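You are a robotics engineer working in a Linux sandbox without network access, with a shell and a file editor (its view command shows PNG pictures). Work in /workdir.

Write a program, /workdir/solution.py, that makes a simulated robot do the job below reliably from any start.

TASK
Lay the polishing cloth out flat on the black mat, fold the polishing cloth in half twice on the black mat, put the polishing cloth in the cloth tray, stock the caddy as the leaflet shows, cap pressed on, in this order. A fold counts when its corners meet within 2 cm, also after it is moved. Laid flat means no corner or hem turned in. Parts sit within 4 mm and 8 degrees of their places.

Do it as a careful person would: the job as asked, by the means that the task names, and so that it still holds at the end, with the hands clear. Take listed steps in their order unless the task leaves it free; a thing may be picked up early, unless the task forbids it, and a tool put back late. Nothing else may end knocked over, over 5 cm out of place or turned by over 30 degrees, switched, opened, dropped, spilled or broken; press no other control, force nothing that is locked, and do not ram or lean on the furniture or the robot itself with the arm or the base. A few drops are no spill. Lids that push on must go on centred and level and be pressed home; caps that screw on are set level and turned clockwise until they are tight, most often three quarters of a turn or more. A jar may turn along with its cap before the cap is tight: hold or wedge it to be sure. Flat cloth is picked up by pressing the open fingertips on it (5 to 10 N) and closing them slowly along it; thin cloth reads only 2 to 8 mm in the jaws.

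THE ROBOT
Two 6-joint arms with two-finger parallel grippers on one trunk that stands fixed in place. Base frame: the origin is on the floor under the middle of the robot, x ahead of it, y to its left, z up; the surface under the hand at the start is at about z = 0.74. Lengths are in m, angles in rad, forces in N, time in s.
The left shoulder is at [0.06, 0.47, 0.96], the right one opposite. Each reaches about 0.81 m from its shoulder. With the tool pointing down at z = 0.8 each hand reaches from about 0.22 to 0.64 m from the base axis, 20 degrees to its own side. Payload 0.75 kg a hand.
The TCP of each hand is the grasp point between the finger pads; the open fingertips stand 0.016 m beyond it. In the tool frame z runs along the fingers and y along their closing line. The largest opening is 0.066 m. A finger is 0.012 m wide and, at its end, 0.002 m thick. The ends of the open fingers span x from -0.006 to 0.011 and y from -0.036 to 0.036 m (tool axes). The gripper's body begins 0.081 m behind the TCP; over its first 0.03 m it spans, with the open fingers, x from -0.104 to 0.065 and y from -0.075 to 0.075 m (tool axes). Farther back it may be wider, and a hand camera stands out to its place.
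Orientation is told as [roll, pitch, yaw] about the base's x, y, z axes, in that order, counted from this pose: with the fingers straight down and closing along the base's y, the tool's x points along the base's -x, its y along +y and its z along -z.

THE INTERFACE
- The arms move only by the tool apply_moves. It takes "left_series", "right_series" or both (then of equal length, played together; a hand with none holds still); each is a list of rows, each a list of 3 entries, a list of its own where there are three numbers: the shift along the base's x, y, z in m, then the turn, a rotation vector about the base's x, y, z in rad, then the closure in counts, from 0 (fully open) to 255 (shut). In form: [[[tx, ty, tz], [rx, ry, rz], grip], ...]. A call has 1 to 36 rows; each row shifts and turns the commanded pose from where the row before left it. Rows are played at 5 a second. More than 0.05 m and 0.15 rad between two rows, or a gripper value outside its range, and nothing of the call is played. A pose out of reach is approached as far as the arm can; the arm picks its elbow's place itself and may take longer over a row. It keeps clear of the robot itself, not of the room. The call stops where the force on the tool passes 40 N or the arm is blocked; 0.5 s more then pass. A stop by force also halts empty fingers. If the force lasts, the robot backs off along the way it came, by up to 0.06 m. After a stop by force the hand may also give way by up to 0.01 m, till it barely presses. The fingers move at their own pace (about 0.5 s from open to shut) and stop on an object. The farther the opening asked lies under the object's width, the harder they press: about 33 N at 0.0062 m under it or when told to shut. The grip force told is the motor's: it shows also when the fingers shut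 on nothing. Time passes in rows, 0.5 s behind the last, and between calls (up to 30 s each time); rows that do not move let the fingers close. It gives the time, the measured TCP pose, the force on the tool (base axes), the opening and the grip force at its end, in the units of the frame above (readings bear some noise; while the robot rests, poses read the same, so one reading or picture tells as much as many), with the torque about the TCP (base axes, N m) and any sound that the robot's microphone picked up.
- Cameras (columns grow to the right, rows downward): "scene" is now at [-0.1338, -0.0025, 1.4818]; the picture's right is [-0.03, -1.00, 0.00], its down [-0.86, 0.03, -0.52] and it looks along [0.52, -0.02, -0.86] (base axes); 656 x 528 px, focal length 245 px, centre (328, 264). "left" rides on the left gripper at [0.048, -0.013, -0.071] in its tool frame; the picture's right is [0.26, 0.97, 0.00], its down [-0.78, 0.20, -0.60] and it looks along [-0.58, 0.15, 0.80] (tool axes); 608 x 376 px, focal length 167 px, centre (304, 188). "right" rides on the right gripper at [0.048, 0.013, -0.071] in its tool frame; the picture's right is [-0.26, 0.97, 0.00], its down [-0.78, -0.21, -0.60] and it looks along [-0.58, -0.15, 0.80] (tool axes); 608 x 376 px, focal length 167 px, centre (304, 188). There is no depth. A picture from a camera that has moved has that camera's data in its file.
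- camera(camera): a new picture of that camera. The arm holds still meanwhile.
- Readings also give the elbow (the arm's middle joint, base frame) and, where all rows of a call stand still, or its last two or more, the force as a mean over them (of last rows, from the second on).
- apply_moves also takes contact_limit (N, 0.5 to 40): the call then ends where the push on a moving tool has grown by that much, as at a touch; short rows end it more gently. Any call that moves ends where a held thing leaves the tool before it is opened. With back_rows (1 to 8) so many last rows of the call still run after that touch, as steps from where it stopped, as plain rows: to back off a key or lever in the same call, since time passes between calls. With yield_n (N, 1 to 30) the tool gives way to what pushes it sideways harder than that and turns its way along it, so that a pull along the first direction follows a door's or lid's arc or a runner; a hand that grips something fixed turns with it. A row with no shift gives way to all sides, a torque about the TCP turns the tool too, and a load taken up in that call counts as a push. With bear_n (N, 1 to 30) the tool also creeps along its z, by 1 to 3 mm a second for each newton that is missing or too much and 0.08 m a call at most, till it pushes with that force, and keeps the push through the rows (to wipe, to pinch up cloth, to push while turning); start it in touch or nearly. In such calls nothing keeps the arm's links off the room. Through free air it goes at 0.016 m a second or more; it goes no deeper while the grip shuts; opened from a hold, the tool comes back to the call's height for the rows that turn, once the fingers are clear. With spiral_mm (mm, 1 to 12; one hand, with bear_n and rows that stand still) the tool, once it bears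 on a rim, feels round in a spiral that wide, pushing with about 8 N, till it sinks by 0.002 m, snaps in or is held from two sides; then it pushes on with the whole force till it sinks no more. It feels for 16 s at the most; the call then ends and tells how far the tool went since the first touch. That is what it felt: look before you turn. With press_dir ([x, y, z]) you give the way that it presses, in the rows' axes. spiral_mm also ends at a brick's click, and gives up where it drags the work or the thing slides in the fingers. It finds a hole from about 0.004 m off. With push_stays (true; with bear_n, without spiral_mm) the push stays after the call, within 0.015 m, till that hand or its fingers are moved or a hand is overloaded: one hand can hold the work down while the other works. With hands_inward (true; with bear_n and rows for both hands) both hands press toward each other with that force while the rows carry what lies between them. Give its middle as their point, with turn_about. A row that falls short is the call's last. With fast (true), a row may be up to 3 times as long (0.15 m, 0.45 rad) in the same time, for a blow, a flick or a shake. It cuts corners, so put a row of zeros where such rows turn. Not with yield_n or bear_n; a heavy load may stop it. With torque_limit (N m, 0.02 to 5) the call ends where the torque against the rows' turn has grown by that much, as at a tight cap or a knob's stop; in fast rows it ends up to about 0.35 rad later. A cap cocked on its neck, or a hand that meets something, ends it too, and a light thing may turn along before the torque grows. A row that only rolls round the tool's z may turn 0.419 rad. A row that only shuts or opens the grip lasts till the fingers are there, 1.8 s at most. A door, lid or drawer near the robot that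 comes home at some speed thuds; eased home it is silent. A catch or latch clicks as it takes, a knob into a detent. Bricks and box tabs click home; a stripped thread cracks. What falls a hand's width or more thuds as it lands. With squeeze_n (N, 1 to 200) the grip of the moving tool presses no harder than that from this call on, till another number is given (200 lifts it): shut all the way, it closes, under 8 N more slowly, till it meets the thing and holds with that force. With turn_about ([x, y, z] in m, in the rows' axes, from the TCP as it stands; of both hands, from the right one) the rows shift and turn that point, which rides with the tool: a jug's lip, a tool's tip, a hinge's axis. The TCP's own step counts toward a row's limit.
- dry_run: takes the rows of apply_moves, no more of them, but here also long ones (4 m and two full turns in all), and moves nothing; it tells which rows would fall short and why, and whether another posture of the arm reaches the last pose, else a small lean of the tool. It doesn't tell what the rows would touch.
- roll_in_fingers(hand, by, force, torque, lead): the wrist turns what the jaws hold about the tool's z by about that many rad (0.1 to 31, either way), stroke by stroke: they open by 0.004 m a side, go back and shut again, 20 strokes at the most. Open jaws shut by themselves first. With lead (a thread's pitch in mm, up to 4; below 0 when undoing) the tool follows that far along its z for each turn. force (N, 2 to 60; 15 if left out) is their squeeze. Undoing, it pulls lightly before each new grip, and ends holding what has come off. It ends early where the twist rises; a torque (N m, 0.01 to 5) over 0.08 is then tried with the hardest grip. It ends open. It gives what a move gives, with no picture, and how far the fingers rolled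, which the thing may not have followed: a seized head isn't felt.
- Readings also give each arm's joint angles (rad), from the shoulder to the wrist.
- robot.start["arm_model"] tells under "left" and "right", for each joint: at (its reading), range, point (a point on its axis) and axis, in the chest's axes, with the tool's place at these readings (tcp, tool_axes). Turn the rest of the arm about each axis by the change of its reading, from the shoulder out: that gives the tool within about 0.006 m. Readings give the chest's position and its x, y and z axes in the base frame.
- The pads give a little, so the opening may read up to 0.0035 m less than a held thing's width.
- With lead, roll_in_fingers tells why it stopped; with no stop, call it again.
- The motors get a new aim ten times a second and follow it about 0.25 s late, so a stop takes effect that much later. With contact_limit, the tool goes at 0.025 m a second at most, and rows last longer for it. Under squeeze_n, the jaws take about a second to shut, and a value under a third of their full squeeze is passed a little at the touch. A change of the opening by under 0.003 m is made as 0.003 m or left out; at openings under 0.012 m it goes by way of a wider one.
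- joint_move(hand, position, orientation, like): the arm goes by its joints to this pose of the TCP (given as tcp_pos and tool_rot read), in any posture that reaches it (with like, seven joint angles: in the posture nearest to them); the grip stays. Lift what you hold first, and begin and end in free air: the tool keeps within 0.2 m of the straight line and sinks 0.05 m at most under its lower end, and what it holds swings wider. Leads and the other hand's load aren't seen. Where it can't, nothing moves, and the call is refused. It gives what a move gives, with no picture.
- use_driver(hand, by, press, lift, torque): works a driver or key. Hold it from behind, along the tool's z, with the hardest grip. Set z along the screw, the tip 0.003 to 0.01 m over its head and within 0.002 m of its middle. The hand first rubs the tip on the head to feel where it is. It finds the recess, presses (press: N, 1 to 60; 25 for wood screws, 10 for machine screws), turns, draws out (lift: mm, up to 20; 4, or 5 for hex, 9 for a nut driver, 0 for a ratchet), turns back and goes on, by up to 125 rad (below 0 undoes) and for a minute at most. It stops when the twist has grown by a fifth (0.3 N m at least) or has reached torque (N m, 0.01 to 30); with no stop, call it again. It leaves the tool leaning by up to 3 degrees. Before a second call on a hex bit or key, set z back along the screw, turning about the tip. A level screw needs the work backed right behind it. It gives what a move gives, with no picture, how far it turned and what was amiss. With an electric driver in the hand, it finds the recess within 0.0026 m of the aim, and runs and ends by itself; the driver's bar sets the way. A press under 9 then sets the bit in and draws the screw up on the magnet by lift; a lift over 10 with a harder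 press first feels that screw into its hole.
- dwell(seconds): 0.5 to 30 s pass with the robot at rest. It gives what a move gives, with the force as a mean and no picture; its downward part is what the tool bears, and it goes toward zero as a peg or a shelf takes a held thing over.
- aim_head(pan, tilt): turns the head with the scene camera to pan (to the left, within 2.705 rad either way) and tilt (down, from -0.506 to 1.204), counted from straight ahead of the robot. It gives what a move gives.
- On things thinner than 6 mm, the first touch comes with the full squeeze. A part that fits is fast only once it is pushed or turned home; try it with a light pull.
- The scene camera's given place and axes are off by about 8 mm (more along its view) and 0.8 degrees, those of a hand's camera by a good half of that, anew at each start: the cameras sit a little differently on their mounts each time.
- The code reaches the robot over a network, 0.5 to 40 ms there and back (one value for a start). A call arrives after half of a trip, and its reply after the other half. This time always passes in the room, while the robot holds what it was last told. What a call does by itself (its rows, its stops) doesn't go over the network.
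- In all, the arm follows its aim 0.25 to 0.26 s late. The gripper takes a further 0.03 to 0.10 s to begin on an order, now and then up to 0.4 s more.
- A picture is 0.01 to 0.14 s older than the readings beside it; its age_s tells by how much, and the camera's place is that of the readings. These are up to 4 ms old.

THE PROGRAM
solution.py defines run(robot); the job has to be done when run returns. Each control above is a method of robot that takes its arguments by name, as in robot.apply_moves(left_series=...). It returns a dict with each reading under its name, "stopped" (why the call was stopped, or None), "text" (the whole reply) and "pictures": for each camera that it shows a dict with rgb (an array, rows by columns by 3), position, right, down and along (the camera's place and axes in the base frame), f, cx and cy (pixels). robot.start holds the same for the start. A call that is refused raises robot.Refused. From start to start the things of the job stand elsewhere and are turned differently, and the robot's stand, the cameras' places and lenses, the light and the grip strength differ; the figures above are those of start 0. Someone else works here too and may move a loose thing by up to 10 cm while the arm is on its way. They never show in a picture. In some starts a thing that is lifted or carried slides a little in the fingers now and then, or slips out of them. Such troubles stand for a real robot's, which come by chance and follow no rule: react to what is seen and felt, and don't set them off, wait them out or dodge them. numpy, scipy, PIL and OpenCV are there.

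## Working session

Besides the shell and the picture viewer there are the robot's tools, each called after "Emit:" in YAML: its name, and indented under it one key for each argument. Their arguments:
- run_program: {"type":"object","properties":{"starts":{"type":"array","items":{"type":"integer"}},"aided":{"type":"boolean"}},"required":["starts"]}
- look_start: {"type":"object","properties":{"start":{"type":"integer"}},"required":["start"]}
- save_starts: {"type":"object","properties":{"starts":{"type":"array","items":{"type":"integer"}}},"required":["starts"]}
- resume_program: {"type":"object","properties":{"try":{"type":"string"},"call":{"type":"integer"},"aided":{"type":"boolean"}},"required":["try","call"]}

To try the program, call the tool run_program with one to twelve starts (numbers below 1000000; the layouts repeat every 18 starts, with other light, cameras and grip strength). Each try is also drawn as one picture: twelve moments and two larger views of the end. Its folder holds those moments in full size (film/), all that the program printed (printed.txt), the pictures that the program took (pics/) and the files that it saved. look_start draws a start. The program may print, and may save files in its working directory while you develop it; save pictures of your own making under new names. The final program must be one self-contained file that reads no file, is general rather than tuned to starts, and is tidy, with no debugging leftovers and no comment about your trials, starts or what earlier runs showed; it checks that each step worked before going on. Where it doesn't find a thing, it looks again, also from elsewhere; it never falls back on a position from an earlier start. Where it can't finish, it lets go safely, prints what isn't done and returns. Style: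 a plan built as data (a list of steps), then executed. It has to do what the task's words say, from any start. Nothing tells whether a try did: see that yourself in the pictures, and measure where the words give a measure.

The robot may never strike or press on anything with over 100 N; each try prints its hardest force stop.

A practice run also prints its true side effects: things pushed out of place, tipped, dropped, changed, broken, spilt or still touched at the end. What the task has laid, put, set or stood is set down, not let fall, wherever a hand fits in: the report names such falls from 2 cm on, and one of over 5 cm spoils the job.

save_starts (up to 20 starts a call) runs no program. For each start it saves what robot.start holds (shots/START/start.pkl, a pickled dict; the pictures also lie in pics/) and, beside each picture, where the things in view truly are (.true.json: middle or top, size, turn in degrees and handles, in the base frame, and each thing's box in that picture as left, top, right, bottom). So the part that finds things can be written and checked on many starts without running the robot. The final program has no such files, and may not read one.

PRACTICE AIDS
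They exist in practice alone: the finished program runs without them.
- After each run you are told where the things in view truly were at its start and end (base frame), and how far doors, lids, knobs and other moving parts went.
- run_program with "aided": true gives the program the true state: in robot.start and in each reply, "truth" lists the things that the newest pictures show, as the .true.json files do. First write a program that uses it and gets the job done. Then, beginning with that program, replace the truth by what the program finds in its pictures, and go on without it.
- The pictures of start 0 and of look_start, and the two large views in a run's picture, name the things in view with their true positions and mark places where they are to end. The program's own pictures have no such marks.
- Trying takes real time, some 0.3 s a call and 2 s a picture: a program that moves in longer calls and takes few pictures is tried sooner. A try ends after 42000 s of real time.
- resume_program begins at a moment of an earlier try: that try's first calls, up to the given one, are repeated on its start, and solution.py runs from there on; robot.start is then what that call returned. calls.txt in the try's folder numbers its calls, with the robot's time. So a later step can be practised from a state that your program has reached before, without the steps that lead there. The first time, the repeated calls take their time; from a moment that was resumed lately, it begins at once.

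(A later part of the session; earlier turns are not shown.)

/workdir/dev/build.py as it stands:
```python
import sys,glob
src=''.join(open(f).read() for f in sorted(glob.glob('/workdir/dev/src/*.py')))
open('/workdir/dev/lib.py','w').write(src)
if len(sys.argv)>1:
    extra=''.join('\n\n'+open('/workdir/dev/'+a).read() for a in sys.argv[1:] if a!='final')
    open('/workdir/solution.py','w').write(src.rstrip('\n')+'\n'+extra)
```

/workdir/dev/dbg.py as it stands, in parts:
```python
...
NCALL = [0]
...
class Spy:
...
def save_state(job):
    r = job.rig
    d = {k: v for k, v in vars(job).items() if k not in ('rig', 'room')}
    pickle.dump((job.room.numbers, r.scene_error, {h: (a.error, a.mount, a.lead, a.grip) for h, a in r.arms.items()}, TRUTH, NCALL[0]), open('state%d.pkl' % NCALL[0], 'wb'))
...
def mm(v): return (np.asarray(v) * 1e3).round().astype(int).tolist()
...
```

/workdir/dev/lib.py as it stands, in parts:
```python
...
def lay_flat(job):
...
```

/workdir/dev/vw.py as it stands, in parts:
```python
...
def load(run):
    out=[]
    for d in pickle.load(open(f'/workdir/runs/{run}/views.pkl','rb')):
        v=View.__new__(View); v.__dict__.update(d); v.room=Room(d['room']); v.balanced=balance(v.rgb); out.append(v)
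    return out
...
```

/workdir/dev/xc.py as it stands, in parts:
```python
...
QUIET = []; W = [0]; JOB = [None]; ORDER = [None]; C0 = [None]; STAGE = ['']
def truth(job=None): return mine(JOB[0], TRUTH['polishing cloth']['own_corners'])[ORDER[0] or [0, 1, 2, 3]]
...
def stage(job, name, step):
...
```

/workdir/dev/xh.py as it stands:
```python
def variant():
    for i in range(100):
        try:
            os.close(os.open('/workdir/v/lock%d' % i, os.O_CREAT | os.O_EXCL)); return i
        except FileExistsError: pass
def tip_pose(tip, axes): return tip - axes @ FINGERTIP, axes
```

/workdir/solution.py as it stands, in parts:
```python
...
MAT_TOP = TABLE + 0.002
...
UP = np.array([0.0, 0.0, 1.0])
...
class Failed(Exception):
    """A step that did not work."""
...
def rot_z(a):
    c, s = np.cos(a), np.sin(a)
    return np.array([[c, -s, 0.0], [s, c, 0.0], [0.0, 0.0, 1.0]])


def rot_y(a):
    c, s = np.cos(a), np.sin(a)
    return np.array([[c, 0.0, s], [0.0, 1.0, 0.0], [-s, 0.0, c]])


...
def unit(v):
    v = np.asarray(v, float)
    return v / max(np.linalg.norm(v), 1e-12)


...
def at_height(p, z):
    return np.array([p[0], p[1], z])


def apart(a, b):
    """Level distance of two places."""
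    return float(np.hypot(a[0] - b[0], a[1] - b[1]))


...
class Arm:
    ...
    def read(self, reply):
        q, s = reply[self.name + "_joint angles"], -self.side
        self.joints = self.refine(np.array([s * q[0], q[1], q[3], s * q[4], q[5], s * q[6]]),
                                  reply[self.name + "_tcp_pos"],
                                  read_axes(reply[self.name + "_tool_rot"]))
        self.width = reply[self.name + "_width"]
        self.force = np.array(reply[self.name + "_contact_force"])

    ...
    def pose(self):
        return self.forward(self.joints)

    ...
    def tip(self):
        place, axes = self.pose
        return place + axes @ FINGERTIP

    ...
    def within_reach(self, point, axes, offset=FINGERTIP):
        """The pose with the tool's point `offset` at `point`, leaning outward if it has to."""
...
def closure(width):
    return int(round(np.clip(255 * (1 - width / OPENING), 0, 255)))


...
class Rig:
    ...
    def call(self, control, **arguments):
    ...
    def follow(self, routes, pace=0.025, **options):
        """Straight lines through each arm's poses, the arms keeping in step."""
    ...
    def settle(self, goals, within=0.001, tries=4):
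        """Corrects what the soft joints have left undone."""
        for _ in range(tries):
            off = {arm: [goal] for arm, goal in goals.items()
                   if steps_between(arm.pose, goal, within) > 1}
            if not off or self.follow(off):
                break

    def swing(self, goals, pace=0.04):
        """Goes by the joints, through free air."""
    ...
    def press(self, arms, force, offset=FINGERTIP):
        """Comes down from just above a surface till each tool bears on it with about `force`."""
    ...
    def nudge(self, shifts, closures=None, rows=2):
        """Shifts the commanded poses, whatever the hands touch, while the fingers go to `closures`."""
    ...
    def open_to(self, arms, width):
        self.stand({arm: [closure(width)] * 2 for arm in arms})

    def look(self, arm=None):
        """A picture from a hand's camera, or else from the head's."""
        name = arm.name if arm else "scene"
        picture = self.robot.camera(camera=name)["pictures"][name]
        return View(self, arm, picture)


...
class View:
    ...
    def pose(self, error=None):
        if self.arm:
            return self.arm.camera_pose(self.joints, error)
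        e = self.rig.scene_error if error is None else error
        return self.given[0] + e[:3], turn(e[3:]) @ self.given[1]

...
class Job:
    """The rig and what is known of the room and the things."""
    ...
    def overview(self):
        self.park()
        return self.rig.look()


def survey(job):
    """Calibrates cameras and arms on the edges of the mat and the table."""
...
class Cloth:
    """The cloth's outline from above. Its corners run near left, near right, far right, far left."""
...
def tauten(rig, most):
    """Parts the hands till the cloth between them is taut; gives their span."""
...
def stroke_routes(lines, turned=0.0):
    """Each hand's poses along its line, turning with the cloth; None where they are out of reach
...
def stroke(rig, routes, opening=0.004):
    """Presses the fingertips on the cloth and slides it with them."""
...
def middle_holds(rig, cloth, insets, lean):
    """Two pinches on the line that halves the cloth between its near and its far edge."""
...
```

Emit:
run_program:
  starts: [227,228,229,230,231,232,235,237,239,240,241,242]
  aided: true

```text
start 227: the program ran to its end; ended at 254 s after 156 calls; force stops 0; side effects: none; picture: runs/090_start227/film.png
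truly, at the start (base frame, m): polishing cloth middle [0.35, 0.292, 0.74], its own corners [[0.216, 0.469, 0.741], [0.188, 0.169, 0.713], [0.475, 0.123, 0.742], [0.516, 0.422, 0.741]], 100% lying open; black mat top [0.455, -0.1, 0.742], turned -90.0 degrees; cloth tray top [0.373, -0.461, 0.744], turned -88.0 degrees; cleaning caddy middle [0.615, 0.242, 0.756], turned -178.0 degrees; dropper bottle middle [0.527, -0.577, 0.78], turned 100.0 degrees; dust blower middle [0.695, -0.478, 0.797], turned -38.0 degrees; swab tube middle [0.597, -0.456, 0.78], turned -54.0 degrees; dropper cap middle [0.632, -0.402, 0.75], turned -170.0 degrees; cloth tray middle [0.373, -0.461, 0.752], turned -88.0 degrees
truly, at the end (base frame, m): polishing cloth middle [0.432, -0.048, 0.744], its own corners [[0.283, 0.037, 0.743], [0.579, 0.012, 0.743], [0.584, 0.009, 0.745], [0.287, 0.034, 0.745]], 51% lying open; black mat top [0.455, -0.1, 0.742], turned -90.0 degrees; cloth tray top [0.373, -0.461, 0.744], turned -88.0 degrees; cleaning caddy middle [0.615, 0.242, 0.756], turned -178.0 degrees; dropper bottle middle [0.527, -0.577, 0.78], turned 100.0 degrees; dust blower middle [0.695, -0.478, 0.797], turned -38.0 degrees; swab tube middle [0.597, -0.456, 0.78], turned -54.0 degrees; dropper cap middle [0.632, -0.402, 0.75], turned -170.0 degrees; cloth tray middle [0.373, -0.461, 0.752], turned -88.0 degrees
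ERR Failed('stretch out of reach') ['main:2101', 'test:2094', 'stretch:2064']

start 228: the program ran to its end; ended at 242 s after 154 calls; force stops 0; side effects: none; picture: runs/090_start228/film.png
truly, at the start (base frame, m): polishing cloth middle [0.349, 0.283, 0.74], its own corners [[0.189, 0.424, 0.716], [0.208, 0.123, 0.741], [0.51, 0.147, 0.742], [0.481, 0.448, 0.741]], 100% lying open; black mat top [0.455, -0.1, 0.742], turned -90.0 degrees; cloth tray top [0.368, -0.452, 0.744], turned -88.0 degrees; cleaning caddy middle [0.593, 0.322, 0.756], turned -171.0 degrees; dropper bottle middle [0.646, -0.459, 0.78], turned 123.0 degrees; dust blower middle [0.528, -0.578, 0.797], turned 176.0 degrees; swab tube middle [0.45, -0.627, 0.78], turned -31.0 degrees; cloth tray middle [0.368, -0.452, 0.752], turned -88.0 degrees
truly, at the end (base frame, m): polishing cloth middle [0.43, -0.069, 0.744], its own corners [[0.28, 0.011, 0.743], [0.579, -0.007, 0.743], [0.58, -0.002, 0.746], [0.285, 0.011, 0.744]], 52% lying open; black mat top [0.455, -0.1, 0.742], turned -90.0 degrees; cloth tray top [0.368, -0.452, 0.744], turned -88.0 degrees; cleaning caddy middle [0.593, 0.322, 0.756], turned -171.0 degrees; dropper bottle middle [0.646, -0.459, 0.78], turned 123.0 degrees; dust blower middle [0.528, -0.578, 0.797], turned 176.0 degrees; swab tube middle [0.45, -0.627, 0.78], turned -31.0 degrees; dropper cap middle [0.686, -0.524, 0.75], turned -96.0 degrees; cloth tray middle [0.368, -0.452, 0.752], turned -88.0 degrees
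ERR Failed('stretch out of reach') ['main:2101', 'test:2094', 'stretch:2064']

start 229: the program ran to its end; ended at 572 s after 355 calls; force stops 0; side effects: none; picture: runs/090_start229/film.png
truly, at the start (base frame, m): polishing cloth middle [0.355, 0.367, 0.74], its own corners [[0.24, 0.557, 0.741], [0.191, 0.264, 0.702], [0.462, 0.185, 0.742], [0.533, 0.479, 0.741]], 100% lying open; black mat top [0.455, -0.05, 0.742], turned -90.0 degrees; cloth tray top [0.408, -0.308, 0.745], turned 87.0 degrees; cleaning caddy middle [0.537, 0.284, 0.756], turned -101.0 degrees; dropper bottle middle [0.512, -0.464, 0.78], turned 158.0 degrees; dust blower middle [0.656, -0.552, 0.797], turned 6.0 degrees; swab tube middle [0.441, -0.505, 0.78], turned -87.0 degrees; dropper cap middle [0.684, -0.435, 0.75], turned 91.0 degrees; cloth tray middle [0.408, -0.308, 0.753], turned 87.0 degrees
truly, at the end (base frame, m): polishing cloth middle [0.438, -0.017, 0.744], its own corners [[0.272, 0.014, 0.743], [0.56, 0.092, 0.743], [0.562, 0.091, 0.746], [0.276, 0.011, 0.745]], 52% lying open; cloth tray top [0.408, -0.308, 0.745], turned 87.0 degrees; cleaning caddy middle [0.537, 0.284, 0.756], turned -101.0 degrees; dropper bottle middle [0.512, -0.464, 0.78], turned 158.0 degrees; dust blower middle [0.656, -0.552, 0.797], turned 6.0 degrees; swab tube middle [0.441, -0.505, 0.78], turned -87.0 degrees; dropper cap middle [0.684, -0.435, 0.75], turned 91.0 degrees; leaflet middle [0.814, 0.087, 0.873], turned -91.0 degrees; cloth tray middle [0.408, -0.308, 0.753], turned 87.0 degrees
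inset15 16 dither 20 aim-5 17 op66 17 slide 19 base 21 slow 19 op54 19

start 230: the program ran to its end; ended at 567 s after 350 calls; force stops 0; side effects: lens cloth is still touched; picture: runs/090_start230/film.png
truly, at the start (base frame, m): polishing cloth middle [0.339, 0.299, 0.74], its own corners [[0.195, 0.463, 0.726], [0.191, 0.161, 0.712], [0.479, 0.142, 0.745], [0.492, 0.444, 0.741]], 100% lying open; black mat top [0.455, -0.05, 0.742], turned -90.0 degrees; cloth tray top [0.373, -0.397, 0.744], turned -94.0 degrees; cleaning caddy middle [0.558, 0.228, 0.757], turned 66.0 degrees; dropper bottle middle [0.442, -0.601, 0.78], turned -68.0 degrees; dust blower middle [0.59, -0.461, 0.797], turned 141.0 degrees; swab tube middle [0.623, -0.374, 0.78], turned 97.0 degrees; dropper cap middle [0.529, -0.528, 0.75], turned -117.0 degrees; cloth tray middle [0.373, -0.397, 0.752], turned -94.0 degrees
truly, at the end (base frame, m): polishing cloth middle [0.438, -0.023, 0.744], its own corners [[0.278, 0.023, 0.743], [0.574, 0.07, 0.743], [0.574, 0.071, 0.746], [0.279, 0.024, 0.744]], 52% lying open; black mat top [0.455, -0.05, 0.742], turned -90.0 degrees; cloth tray top [0.373, -0.397, 0.744], turned -94.0 degrees; cleaning caddy middle [0.558, 0.228, 0.757], turned 66.0 degrees; dust blower middle [0.59, -0.461, 0.797], turned 141.0 degrees; swab tube middle [0.623, -0.374, 0.78], turned 97.0 degrees; dropper cap middle [0.529, -0.528, 0.75], turned -117.0 degrees; leaflet middle [0.807, 0.209, 0.873], turned -84.0 degrees; cloth tray middle [0.373, -0.397, 0.752], turned -94.0 degrees
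inset15 11 op54 18 slow 18 base 19 slide 19 op66 17 aim-5 10 dither 21

start 231: the program ran to its end; ended at 582 s after 351 calls; force stops 0; side effects: lens cloth is still touched; picture: runs/090_start231/film.png
truly, at the start (base frame, m): polishing cloth middle [0.346, 0.282, 0.74], its own corners [[0.213, 0.46, 0.741], [0.192, 0.161, 0.704], [0.47, 0.111, 0.744], [0.513, 0.411, 0.741]], 100% lying open; black mat top [0.455, -0.05, 0.742], turned -90.0 degrees; cloth tray top [0.393, -0.436, 0.744], turned -88.0 degrees; cleaning caddy middle [0.597, 0.25, 0.756], turned 102.0 degrees; dropper bottle middle [0.652, -0.333, 0.78], turned -154.0 degrees; dust blower middle [0.711, -0.5, 0.797], turned -66.0 degrees; swab tube middle [0.629, -0.405, 0.78], turned 26.0 degrees; dropper cap middle [0.553, -0.335, 0.75], turned 77.0 degrees
truly, at the end (base frame, m): polishing cloth middle [0.436, -0.027, 0.744], its own corners [[0.276, 0.029, 0.743], [0.575, 0.06, 0.743], [0.576, 0.06, 0.745], [0.28, 0.027, 0.745]], 52% lying open; black mat top [0.455, -0.05, 0.742], turned -90.0 degrees; cloth tray top [0.393, -0.436, 0.744], turned -88.0 degrees; cleaning caddy middle [0.597, 0.25, 0.756], turned 102.0 degrees; dropper bottle middle [0.652, -0.333, 0.78], turned -154.0 degrees; dust blower middle [0.711, -0.5, 0.797], turned -66.0 degrees; swab tube middle [0.629, -0.405, 0.78], turned 26.0 degrees; dropper cap middle [0.553, -0.335, 0.75], turned 77.0 degrees; leaflet middle [0.857, 0.017, 0.873], turned -90.0 degrees; cloth tray middle [0.393, -0.436, 0.752], turned -88.0 degrees
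slow 19 op54 19 inset15 16 dither 22 aim-5 15 op66 17 slide 18 base 20

start 232: the program ran to its end; ended at 574 s after 351 calls; force stops 1, the hardest at 41 N; side effects: none; picture: runs/090_start232/film.png
truly, at the start (base frame, m): polishing cloth middle [0.349, 0.298, 0.741], its own corners [[0.213, 0.473, 0.741], [0.188, 0.173, 0.714], [0.477, 0.131, 0.744], [0.514, 0.428, 0.741]], 100% lying open; black mat top [0.455, -0.05, 0.742], turned -90.0 degrees; cloth tray top [0.378, -0.414, 0.744], turned -90.0 degrees; cleaning caddy middle [0.566, 0.367, 0.756], turned -122.0 degrees; dropper bottle middle [0.564, -0.343, 0.78], turned -120.0 degrees; dust blower middle [0.555, -0.435, 0.797], turned -102.0 degrees; swab tube middle [0.662, -0.397, 0.78], turned -64.0 degrees; dropper cap middle [0.672, -0.5, 0.75], turned 95.0 degrees; cloth tray middle [0.378, -0.414, 0.752], turned -90.0 degrees
truly, at the end (base frame, m): polishing cloth middle [0.437, -0.024, 0.744], its own corners [[0.273, 0.03, 0.743], [0.572, 0.066, 0.743], [0.578, 0.062, 0.746], [0.28, 0.029, 0.745]], 53% lying open; black mat top [0.455, -0.05, 0.742], turned -90.0 degrees; cloth tray top [0.378, -0.414, 0.744], turned -90.0 degrees; cleaning caddy middle [0.566, 0.367, 0.756], turned -122.0 degrees; dropper bottle middle [0.564, -0.343, 0.78], turned -120.0 degrees; dust blower middle [0.555, -0.435, 0.797], turned -102.0 degrees; swab tube middle [0.662, -0.397, 0.78], turned -64.0 degrees; dropper cap middle [0.672, -0.5, 0.75], turned 95.0 degrees; leaflet middle [0.816, 0.104, 0.873], turned -83.0 degrees; cloth tray middle [0.378, -0.414, 0.752], turned -90.0 degrees
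   [call 71 stopped: stopped in row 13 (left hand): the force on the tool passed its limit at 41 N (the readings are from after the stop); the commanded pose is now the me]
Laying the cloth out again: a hand struck something
slow 12 base 14 slide 17 op66 17 aim-5 18 dither 16 inset15 18 op54 19

start 235: the program ran to its end; ended at 613 s after 348 calls; force stops 0; side effects: none; picture: runs/090_start235/film.png
truly, at the start (base frame, m): polishing cloth middle [0.363, 0.262, 0.742], its own corners [[0.219, 0.43, 0.741], [0.197, 0.129, 0.738], [0.5, 0.102, 0.744], [0.522, 0.401, 0.741]], 100% lying open; black mat top [0.455, -0.05, 0.742], turned -90.0 degrees; cloth tray top [0.397, -0.404, 0.744], turned -90.0 degrees; cleaning caddy middle [0.551, 0.267, 0.756], turned -114.0 degrees; dropper bottle middle [0.555, -0.472, 0.78], turned 18.0 degrees; dust blower middle [0.697, -0.512, 0.797], turned 58.0 degrees; swab tube middle [0.541, -0.601, 0.78], turned 134.0 degrees; dropper cap middle [0.569, -0.357, 0.75], turned -67.0 degrees; cloth tray middle [0.397, -0.404, 0.752], turned -90.0 degrees
truly, at the end (base frame, m): polishing cloth middle [0.441, -0.022, 0.744], its own corners [[0.283, 0.041, 0.743], [0.582, 0.059, 0.743], [0.585, 0.06, 0.746], [0.286, 0.038, 0.745]], 52% lying open; cloth tray top [0.397, -0.404, 0.744], turned -90.0 degrees; cleaning caddy middle [0.551, 0.267, 0.756], turned -114.0 degrees; dropper bottle middle [0.555, -0.472, 0.78], turned 18.0 degrees; dust blower middle [0.697, -0.512, 0.797], turned 58.0 degrees; swab tube middle [0.541, -0.601, 0.78], turned 134.0 degrees; dropper cap middle [0.569, -0.357, 0.75], turned -67.0 degrees; leaflet middle [0.819, 0.251, 0.873], turned -81.0 degrees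; cloth tray middle [0.397, -0.404, 0.752], turned -90.0 degrees
slide 18 op66 17 aim-5 19 dither 22 inset15 16 op54 18 slow 18 base 21

start 237: the program ran to its end; ended at 568 s after 334 calls; force stops 0; side effects: lens cloth is still touched; picture: runs/090_start237/film.png
truly, at the start (base frame, m): polishing cloth middle [0.396, 0.272, 0.743], its own corners [[0.224, 0.409, 0.741], [0.261, 0.109, 0.743], [0.56, 0.15, 0.751], [0.527, 0.436, 0.741]], 100% lying open; black mat top [0.455, -0.05, 0.742], turned -90.0 degrees; cloth tray top [0.388, -0.415, 0.744], turned -90.0 degrees; cleaning caddy middle [0.555, 0.283, 0.756], turned -100.0 degrees; dropper bottle middle [0.709, -0.347, 0.78], turned -117.0 degrees; dust blower middle [0.411, -0.589, 0.797], turned 131.0 degrees; swab tube middle [0.656, -0.523, 0.78], turned -160.0 degrees; dropper cap middle [0.55, -0.29, 0.75], turned 29.0 degrees; cloth tray middle [0.388, -0.415, 0.752], turned -90.0 degrees
truly, at the end (base frame, m): polishing cloth middle [0.44, -0.022, 0.744], its own corners [[0.281, 0.031, 0.743], [0.577, 0.067, 0.743], [0.578, 0.068, 0.746], [0.284, 0.027, 0.745]], 51% lying open; black mat top [0.455, -0.05, 0.742], turned -90.0 degrees; cloth tray top [0.388, -0.415, 0.744], turned -90.0 degrees; cleaning caddy middle [0.555, 0.283, 0.756], turned -100.0 degrees; dropper bottle middle [0.709, -0.347, 0.78], turned -117.0 degrees; dust blower middle [0.411, -0.589, 0.797], turned 131.0 degrees; swab tube middle [0.656, -0.523, 0.78], turned -160.0 degrees; dropper cap middle [0.55, -0.29, 0.75], turned 29.0 degrees; leaflet middle [0.833, 0.198, 0.873], turned -92.0 degrees; cloth tray middle [0.388, -0.415, 0.752], turned -90.0 degrees
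aim-5 19 op66 19 slide 18 base 19 slow 16 op54 18 inset15 16 dither 20

start 239: the program ran to its end; ended at 281 s after 167 calls; force stops 0; side effects: none; picture: runs/090_start239/film.png
truly, at the start (base frame, m): polishing cloth middle [0.409, 0.319, 0.741], its own corners [[0.254, 0.477, 0.741], [0.251, 0.175, 0.741], [0.555, 0.167, 0.742], [0.558, 0.467, 0.741]], 100% lying open; black mat top [0.455, -0.05, 0.742], turned -90.0 degrees; cloth tray top [0.38, -0.397, 0.744], turned -94.0 degrees; cleaning caddy middle [0.594, 0.324, 0.756], turned 98.0 degrees; dropper bottle middle [0.705, -0.269, 0.78], turned 14.0 degrees; dust blower middle [0.714, -0.375, 0.797], turned 174.0 degrees; swab tube middle [0.567, -0.531, 0.78], turned 108.0 degrees; dropper cap middle [0.612, -0.306, 0.75], turned 33.0 degrees; cloth tray middle [0.38, -0.397, 0.752], turned -94.0 degrees
truly, at the end (base frame, m): polishing cloth middle [0.434, -0.067, 0.744], its own corners [[0.293, 0.101, 0.743], [0.273, -0.199, 0.743], [0.549, -0.172, 0.743], [0.593, 0.069, 0.743]], 99% lying open; black mat top [0.455, -0.05, 0.742], turned -90.0 degrees; cloth tray top [0.38, -0.397, 0.744], turned -94.0 degrees; cleaning caddy middle [0.594, 0.324, 0.756], turned 98.0 degrees; dust blower middle [0.714, -0.375, 0.797], turned 174.0 degrees; swab tube middle [0.567, -0.531, 0.78], turned 108.0 degrees; dropper cap middle [0.612, -0.306, 0.75], turned 33.0 degrees; cloth tray middle [0.38, -0.397, 0.752], turned -94.0 degrees; leaflet middle [0.857, 0.046, 0.873], turned -85.0 degrees
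ERR Failed('the cloth does not lie flat') ['main:2099', 'stage:2035', 'lay_flat:1087']

start 240: the program ran to its end; ended at 569 s after 337 calls; force stops 0; side effects: none; picture: runs/090_start240/film.png
truly, at the start (base frame, m): polishing cloth middle [0.333, 0.284, 0.739], its own corners [[0.195, 0.444, 0.712], [0.194, 0.141, 0.707], [0.476, 0.131, 0.744], [0.481, 0.433, 0.741]], 100% lying open; black mat top [0.455, -0.05, 0.742], turned -90.0 degrees; cloth tray top [0.365, -0.395, 0.744], turned -90.0 degrees; cleaning caddy middle [0.591, 0.314, 0.756], turned 40.0 degrees; dropper bottle middle [0.611, -0.399, 0.78], turned -141.0 degrees; dust blower middle [0.501, -0.579, 0.797], turned -57.0 degrees; swab tube middle [0.602, -0.299, 0.78], turned -66.0 degrees; dropper cap middle [0.647, -0.464, 0.75], turned -48.0 degrees; cloth tray middle [0.365, -0.395, 0.752], turned -90.0 degrees
truly, at the end (base frame, m): polishing cloth middle [0.438, -0.023, 0.744], its own corners [[0.28, 0.04, 0.743], [0.58, 0.058, 0.743], [0.582, 0.057, 0.745], [0.284, 0.038, 0.745]], 52% lying open; cloth tray top [0.365, -0.395, 0.744], turned -90.0 degrees; cleaning caddy middle [0.591, 0.314, 0.756], turned 40.0 degrees; dropper bottle middle [0.611, -0.399, 0.78], turned -141.0 degrees; dust blower middle [0.501, -0.579, 0.797], turned -57.0 degrees; swab tube middle [0.602, -0.299, 0.78], turned -66.0 degrees; dropper cap middle [0.647, -0.464, 0.75], turned -48.0 degrees; leaflet middle [0.849, 0.119, 0.873], turned -87.0 degrees; cloth tray middle [0.365, -0.395, 0.752], turned -90.0 degrees
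inset15 12 dither 17 aim-5 18 op66 16 slide 20 base 17 slow 20 op54 19

start 241: the program ran to its end; ended at 582 s after 341 calls; force stops 0; side effects: none; picture: runs/090_start241/film.png
truly, at the start (base frame, m): polishing cloth middle [0.383, 0.274, 0.742], its own corners [[0.263, 0.46, 0.741], [0.201, 0.164, 0.74], [0.495, 0.096, 0.744], [0.547, 0.388, 0.775]], 100% lying open; black mat top [0.455, -0.05, 0.742], turned -90.0 degrees; cloth tray top [0.373, -0.416, 0.744], turned -93.0 degrees; cleaning caddy middle [0.571, 0.316, 0.756], turned 100.0 degrees; dropper bottle middle [0.59, -0.338, 0.78], turned 133.0 degrees; dust blower middle [0.572, -0.589, 0.797], turned -32.0 degrees; swab tube middle [0.599, -0.509, 0.78], turned -102.0 degrees; dropper cap middle [0.652, -0.345, 0.75], turned -81.0 degrees; cloth tray middle [0.373, -0.416, 0.752], turned -93.0 degrees
truly, at the end (base frame, m): polishing cloth middle [0.435, -0.025, 0.744], its own corners [[0.275, 0.039, 0.743], [0.576, 0.057, 0.743], [0.581, 0.051, 0.746], [0.282, 0.035, 0.745]], 52% lying open; black mat top [0.455, -0.05, 0.742], turned -90.0 degrees; cloth tray top [0.373, -0.416, 0.744], turned -93.0 degrees; cleaning caddy middle [0.571, 0.316, 0.756], turned 100.0 degrees; dropper bottle middle [0.59, -0.338, 0.78], turned 133.0 degrees; dust blower middle [0.572, -0.589, 0.797], turned -32.0 degrees; swab tube middle [0.599, -0.509, 0.78], turned -102.0 degrees; dropper cap middle [0.652, -0.345, 0.75], turned -81.0 degrees; leaflet middle [0.817, 0.096, 0.873], turned -100.0 degrees; cloth tray middle [0.373, -0.416, 0.752], turned -93.0 degrees
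inset15 16 op54 18 slow 22 base 18 slide 16 op66 17 aim-5 18 dither 17

start 242: the program ran to its end; ended at 569 s after 350 calls; force stops 0; side effects: none; picture: runs/090_start242/film.png
truly, at the start (base frame, m): polishing cloth middle [0.363, 0.347, 0.741], its own corners [[0.224, 0.52, 0.741], [0.193, 0.219, 0.736], [0.493, 0.181, 0.742], [0.525, 0.482, 0.741]], 100% lying open; black mat top [0.455, -0.05, 0.742], turned -90.0 degrees; cloth tray top [0.375, -0.396, 0.744], turned -87.0 degrees; cleaning caddy middle [0.609, 0.339, 0.756], turned 52.0 degrees; dropper bottle middle [0.566, -0.418, 0.78], turned 56.0 degrees; dust blower middle [0.505, -0.565, 0.797], turned -72.0 degrees; swab tube middle [0.727, -0.376, 0.78], turned 8.0 degrees; dropper cap middle [0.556, -0.346, 0.75], turned 36.0 degrees; cloth tray middle [0.375, -0.396, 0.752], turned -87.0 degrees
truly, at the end (base frame, m): polishing cloth middle [0.441, -0.023, 0.744], its own corners [[0.277, 0.02, 0.743], [0.573, 0.074, 0.743], [0.576, 0.073, 0.746], [0.28, 0.021, 0.744]], 52% lying open; black mat top [0.455, -0.05, 0.742], turned -90.0 degrees; cloth tray top [0.375, -0.396, 0.744], turned -87.0 degrees; cleaning caddy middle [0.609, 0.339, 0.756], turned 52.0 degrees; dropper bottle middle [0.566, -0.418, 0.78], turned 56.0 degrees; dust blower middle [0.505, -0.565, 0.797], turned -72.0 degrees; swab tube middle [0.727, -0.376, 0.78], turned 8.0 degrees; leaflet middle [0.842, 0.198, 0.873], turned -81.0 degrees; cloth tray middle [0.375, -0.396, 0.752], turned -87.0 degrees
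slow 22 base 17 slide 17 op66 18 aim-5 20 dither 19 inset15 13 op54 17
```

```bash
cd /workdir
python3 - <<'E'
import pickle,glob,numpy as np,collections
D=collections.defaultdict(list)
ap=lambda a,b:np.hypot(*(a-b)[:2])*1e3
for f in sorted(glob.glob('runs/090_start*/res.pkl')):
    for r in pickle.load(open(f,'rb')):
        c0,c1,c2=r['c0'],r['c1'],r['c2']
        D[r['m']].append([ap(c0[0],c0[1]),ap(c0[2],c0[3]),ap(c0[0],c0[1])-ap(c1[0],c1[1]),ap(c0[2],c0[3])-ap(c1[2],c1[3]),ap(c2[0],c2[1]),ap(c2[2],c2[3]),r['w']*1e3])
for m,v in D.items(): print(m,len(v),np.mean(v,0).round(1),np.std(v,0).round(1))
E
cat dev/sv.py; cat runs/090_start239/calls.txt | grep -c camera; ls runs/090_start239/pics | grep scene.png | tr '\n' ' '
```

```text
slide 10 [300.2 299.6  18.2  18.9 298.7 297.8  26. ] [0.7 1.1 1.3 1.6 0.8 0.9 0.9]
aim-5 10 [299.4 298.6  17.1  18.7 298.1 295.8  25.7] [1.8 2.2 2.5 1.8 1.9 2.  0.3]
inset15 9 [300.6 300.   14.8  18.4 299.2 295.5  25.9] [1.4 1.5 2.2 1.4 1.6 1.7 0.5]
dither 9 [300.  298.9  19.4  19.9 298.8 296.9  25.7] [1.5 1.2 2.  1.8 1.7 1.1 0.4]
op66 9 [299.9 298.9  17.3  17.  298.7 297.8  49.1] [1.5 0.9 0.8 0.6 0.8 0.9 0.7]
base 9 [299.4 298.5  18.5  18.9 297.8 296.5  26. ] [1.3 1.7 2.2 1.9 1.5 1.5 0.5]
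slow 9 [299.8 299.2  18.5  19.1 297.8 296.5  26. ] [1.6 1.9 2.9 2.2 1.8 1.3 0.5]
op54 9 [300.8 299.7  18.3  18.7 298.5 297.   37.1] [0.7 1.  0.5 1.1 0.9 1.4 0.7]
# sv.py cols x0 x1 y0 y1 RUN:call ... : top views from scene pictures at or after the call
import sys,glob,json,os,cv2,numpy as np
cols=int(sys.argv[1]); x0,x1,y0,y1=map(float,sys.argv[2:6]); ims=[]
for a in sys.argv[6:]:
    r,c=a.split(':'); r=glob.glob(f'/workdir/runs/{r}')[0]
    f=min((f for f in glob.glob(r+'/pics/*_scene.png') if int(os.path.basename(f).split('_')[0])>=int(c)),key=lambda f:int(os.path.basename(f).split('_')[0]))
    j=json.load(open(f[:-4]+'.json')); im=cv2.imread(f)
    step=(y1-y0)/(1500//cols)
    X,Y=np.meshgrid(np.arange(x1,x0,-step),np.arange(y1,y0,-step),indexing='ij'); P=np.dstack([X,Y,X*0+.745])-j['position']
    c3=P@np.array([j['right'],j['down'],j['along']]).T; f_=j.get('f',j.get('focal'))
    px=(c3[...,:2]/c3[...,2:]*f_+[j['cx']-.5,j['cy']-.5]).astype(np.float32)
    o=cv2.remap(im,px,None,cv2.INTER_CUBIC); cv2.putText(o,os.path.basename(r)[-3:]+':'+os.path.basename(f)[:3],(4,16),0,.5,(0,0,255),2); ims.append(o)
while len(ims)%cols: ims.append(ims[0]*0)
cv2.imwrite('/workdir/v/a.png',np.vstack([np.hstack(ims[i:i+cols]) for i in range(0,len(ims),cols)]))
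27
000_scene.png 003_scene.png 042_scene.png 068_scene.png 084_scene.png 102_scene.png 119_scene.png 132_scene.png 145_scene.png 162_scene.png 175_scene.png 189_scene.png 
```

```bash
cd /workdir; python3 dev/sv.py 5 .2 .72 -.3 .5 090_start239:{42,68,84,102,119,132,145,162,175,189}
```

```text
(no output)
```

View /workdir/v/a.png

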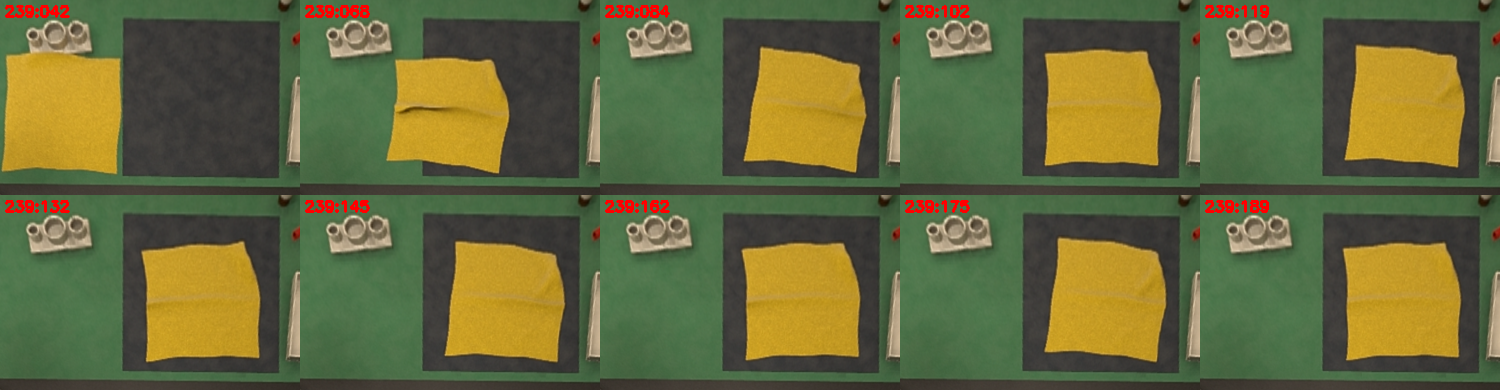

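```bash
cd /workdir
cat > dev/x41.py <<'E'
X, Y = np.eye(3)[:2]
RES = []
def record(**k): RES.append(k); pickle.dump(RES, open('res.pkl', 'wb'))
def turn2(job, grow):
    cloth = Cloth(job.overview(), job.room, MAT_TOP + 0.004)
    start, goal = at_height(cloth.centre, MAT_TOP), job.room.mat + [-0.02, 0.03, 0.0]
    spokes = np.array([0.02, 0.12, 0.0]), np.array([0.03, -0.11, 0.0])
    total = np.pi / 2 - cloth.yaw
    routes = stroke_routes({arm: [start + s * (goal - start) + rot_z(cloth.yaw + s * (total + .03)) @ spoke * (1 + grow * s) for s in np.linspace(0, 1, 10)]
                            for arm, spoke in zip(job.rig.arms.values(), spokes)}, total)
    if not routes: raise Failed("the halved cloth is out of reach")
    stroke(job.rig, routes)
def down(rig, holds, op, force=8.0):
    arms = [hold.arm for hold in holds]
    for arm in arms: arm.grip = closure(op)
    rig.swing({h.arm: (h.pose(0.05)[0] + [0.0, 0.02 * h.arm.side, 0.0], h.pose()[1]) for h in holds})
    low = {hold.arm: hold.pose(0.007) for hold in holds}
    rig.follow({arm: [pose] for arm, pose in low.items()}, 0.018)
    rig.settle(low, 0.0007, 4)
    rig.press(arms, force)
    return arms
def lens(rig):
    rig.look(); c = truth(); t = rig.left.tip
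    return '%d,%d/%d,%d' % tuple(mm([t[0] - c[0, 0], c[1, 0] - t[0], t[0] - c[3, 0], c[2, 0] - t[0]]))
def ridge(job, op, ease, aim=.002, insets=(.034, .034)):
    rig = job.rig; cloth = Cloth(job.overview(), job.room, MAT_TOP + .004)
    holds = middle_holds(rig, cloth, insets, -.42)
    for h in holds: h.point = h.point + aim * cloth.ahead
    arms = down(rig, holds, op); out = [lens(rig)]; Z = dict.fromkeys(arms, 0 * UP)
    if ease:
        rig.nudge(Z, closure(ease), int((op - ease) / .0045)); rig.open_to(arms, ease); out.append(lens(rig))
        rig.ease(arms); out.append(lens(rig))
    rig.nudge(Z, 255, 4 if ease else 14); rig.open_to(arms, 0); rig.ease(arms); out.append(lens(rig))
    print(*out, 'w %.1f %.1f' % (rig.left.width * 1e3, rig.right.width * 1e3))
    return holds
DEF = dict(s0=.32, s1=.75, low=0., T=.55, fade=1., drift=0., pace=.015, slack=0., roll=0.)
class Layer:
    def __init__(s, rig, holds, L):
        s.rig, s.holds, s.L = rig, holds, L; s.mid = (rig.left.tip + rig.right.tip) / 2
        s.spokes = [(h.arm.tip - s.mid) * [1, 1, 0] for h in holds]
        s.go([(s.mid[0], 0, L + .03, 0)], .02, DEF)
        span = tauten(rig, apart(*s.spokes) + .006); s.spokes = [span / 2 * unit(k) for k in s.spokes]
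    def go(s, st, pace, p):
        routes = {h.arm: [h.arm.within_reach(np.array([x, s.mid[1] + y, MAT_TOP + z]) + k - p['slack'] / 2 * unit(k) + h.arm.side * p['roll'] / 2 * min(1, z / .08) * UP, rot_y(-t) @ h.pose()[1]) for x, y, z, t in st]
                  for h, k in zip(s.holds, s.spokes)}
        stopped = s.rig.follow(routes, pace)
        if stopped: raise Failed(stopped[:60])
    def lay(s, p):
        L = s.L; g1 = .036 / p['s0']; g2 = g1 + (L - .04) / p['s1']; total = g2 + p['low']; x0 = min(.57, .31 + total)
        g = np.r_[0, np.linspace(g1, g2, 4), total + 1e-4]; z = np.r_[L + .011, np.linspace(L - .025, .015, 4), .015]
        st = [(x0 - a, p['drift'] * (a / total - .5), b, min(p['T'] * np.clip((b - .015) / (L - .004), 0, 1) ** p['fade'], .1 + 2.6 * (x0 - a - .29))) for a, b in zip(g, z)]
        s.go([(x0, st[0][1], L + .03, p['T'])], .03, p); s.rig.call('dwell', seconds=.7); s.rig.look(); hang = truth()
        s.go(st, p['pace'], p); s.rig.look(); c = truth()
        record(p=p, hang=hang, c=c, tips=[a.tip for a in s.rig.arms.values()], w=[a.width for a in s.rig.arms.values()], call=NCALL[0])
        return mm(max(np.linalg.norm(a - b) for a in c for b in c))
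    def up(s):
        s.go([(s.rig.left.tip[0] + .1, 0, s.L + .03, .2)], .03, DEF)
def draw(rng):
    while True:
        p = dict(s0=float(np.exp(rng.uniform(np.log(.25), np.log(2.5)))), s1=float(np.exp(rng.uniform(np.log(.45), np.log(1.3)))), low=rng.choice([0, .04]), T=rng.choice([0, .3, .55, .55]), fade=rng.choice([.4, 1.5]),
                 drift=rng.choice([-.04, 0, .04]), pace=rng.choice([.008, .015, .03]), slack=rng.choice([0, .008]), roll=rng.choice([-.012, 0, .012]))
        if .036 / p['s0'] + .08 / p['s1'] + p['low'] < .275: return p
def main(robot):
    V = variant(); QUIET.extend(['f1', 'turn']); rng = np.random.default_rng(V)
    job = JOB[0] = Job(Spy(robot)); survey(job); rig = job.rig
    stage(job, 'flat', lay_flat); stage(job, 'f1', fold_once); stage(job, 'turn', lambda j: turn2(j, .05)); STAGE[0] = 'f2'
    ease = (.014, .022, 0)[V % 3]; print('V', V, 'ease', ease)
    holds = ridge(job, .066, ease); save_state(job)
    ly = Layer(rig, holds, .120); out = [ly.lay(DEF)]
    for k in range(18 if out[0] < 45 else 0):
        ly.up(); out.append(ly.lay(draw(rng) if k < 17 else DEF))
    print(*out)
    stage(job, 'f2', lambda j: rig.open_to(rig.arms.values(), 0.03))
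E
rm -f v/lock*; python3 dev/build.py dbg.py xh.py xc.py x41.py; python3 -c "import ast;ast.parse(open('solution.py').read())"
```

```text
(no output)
```

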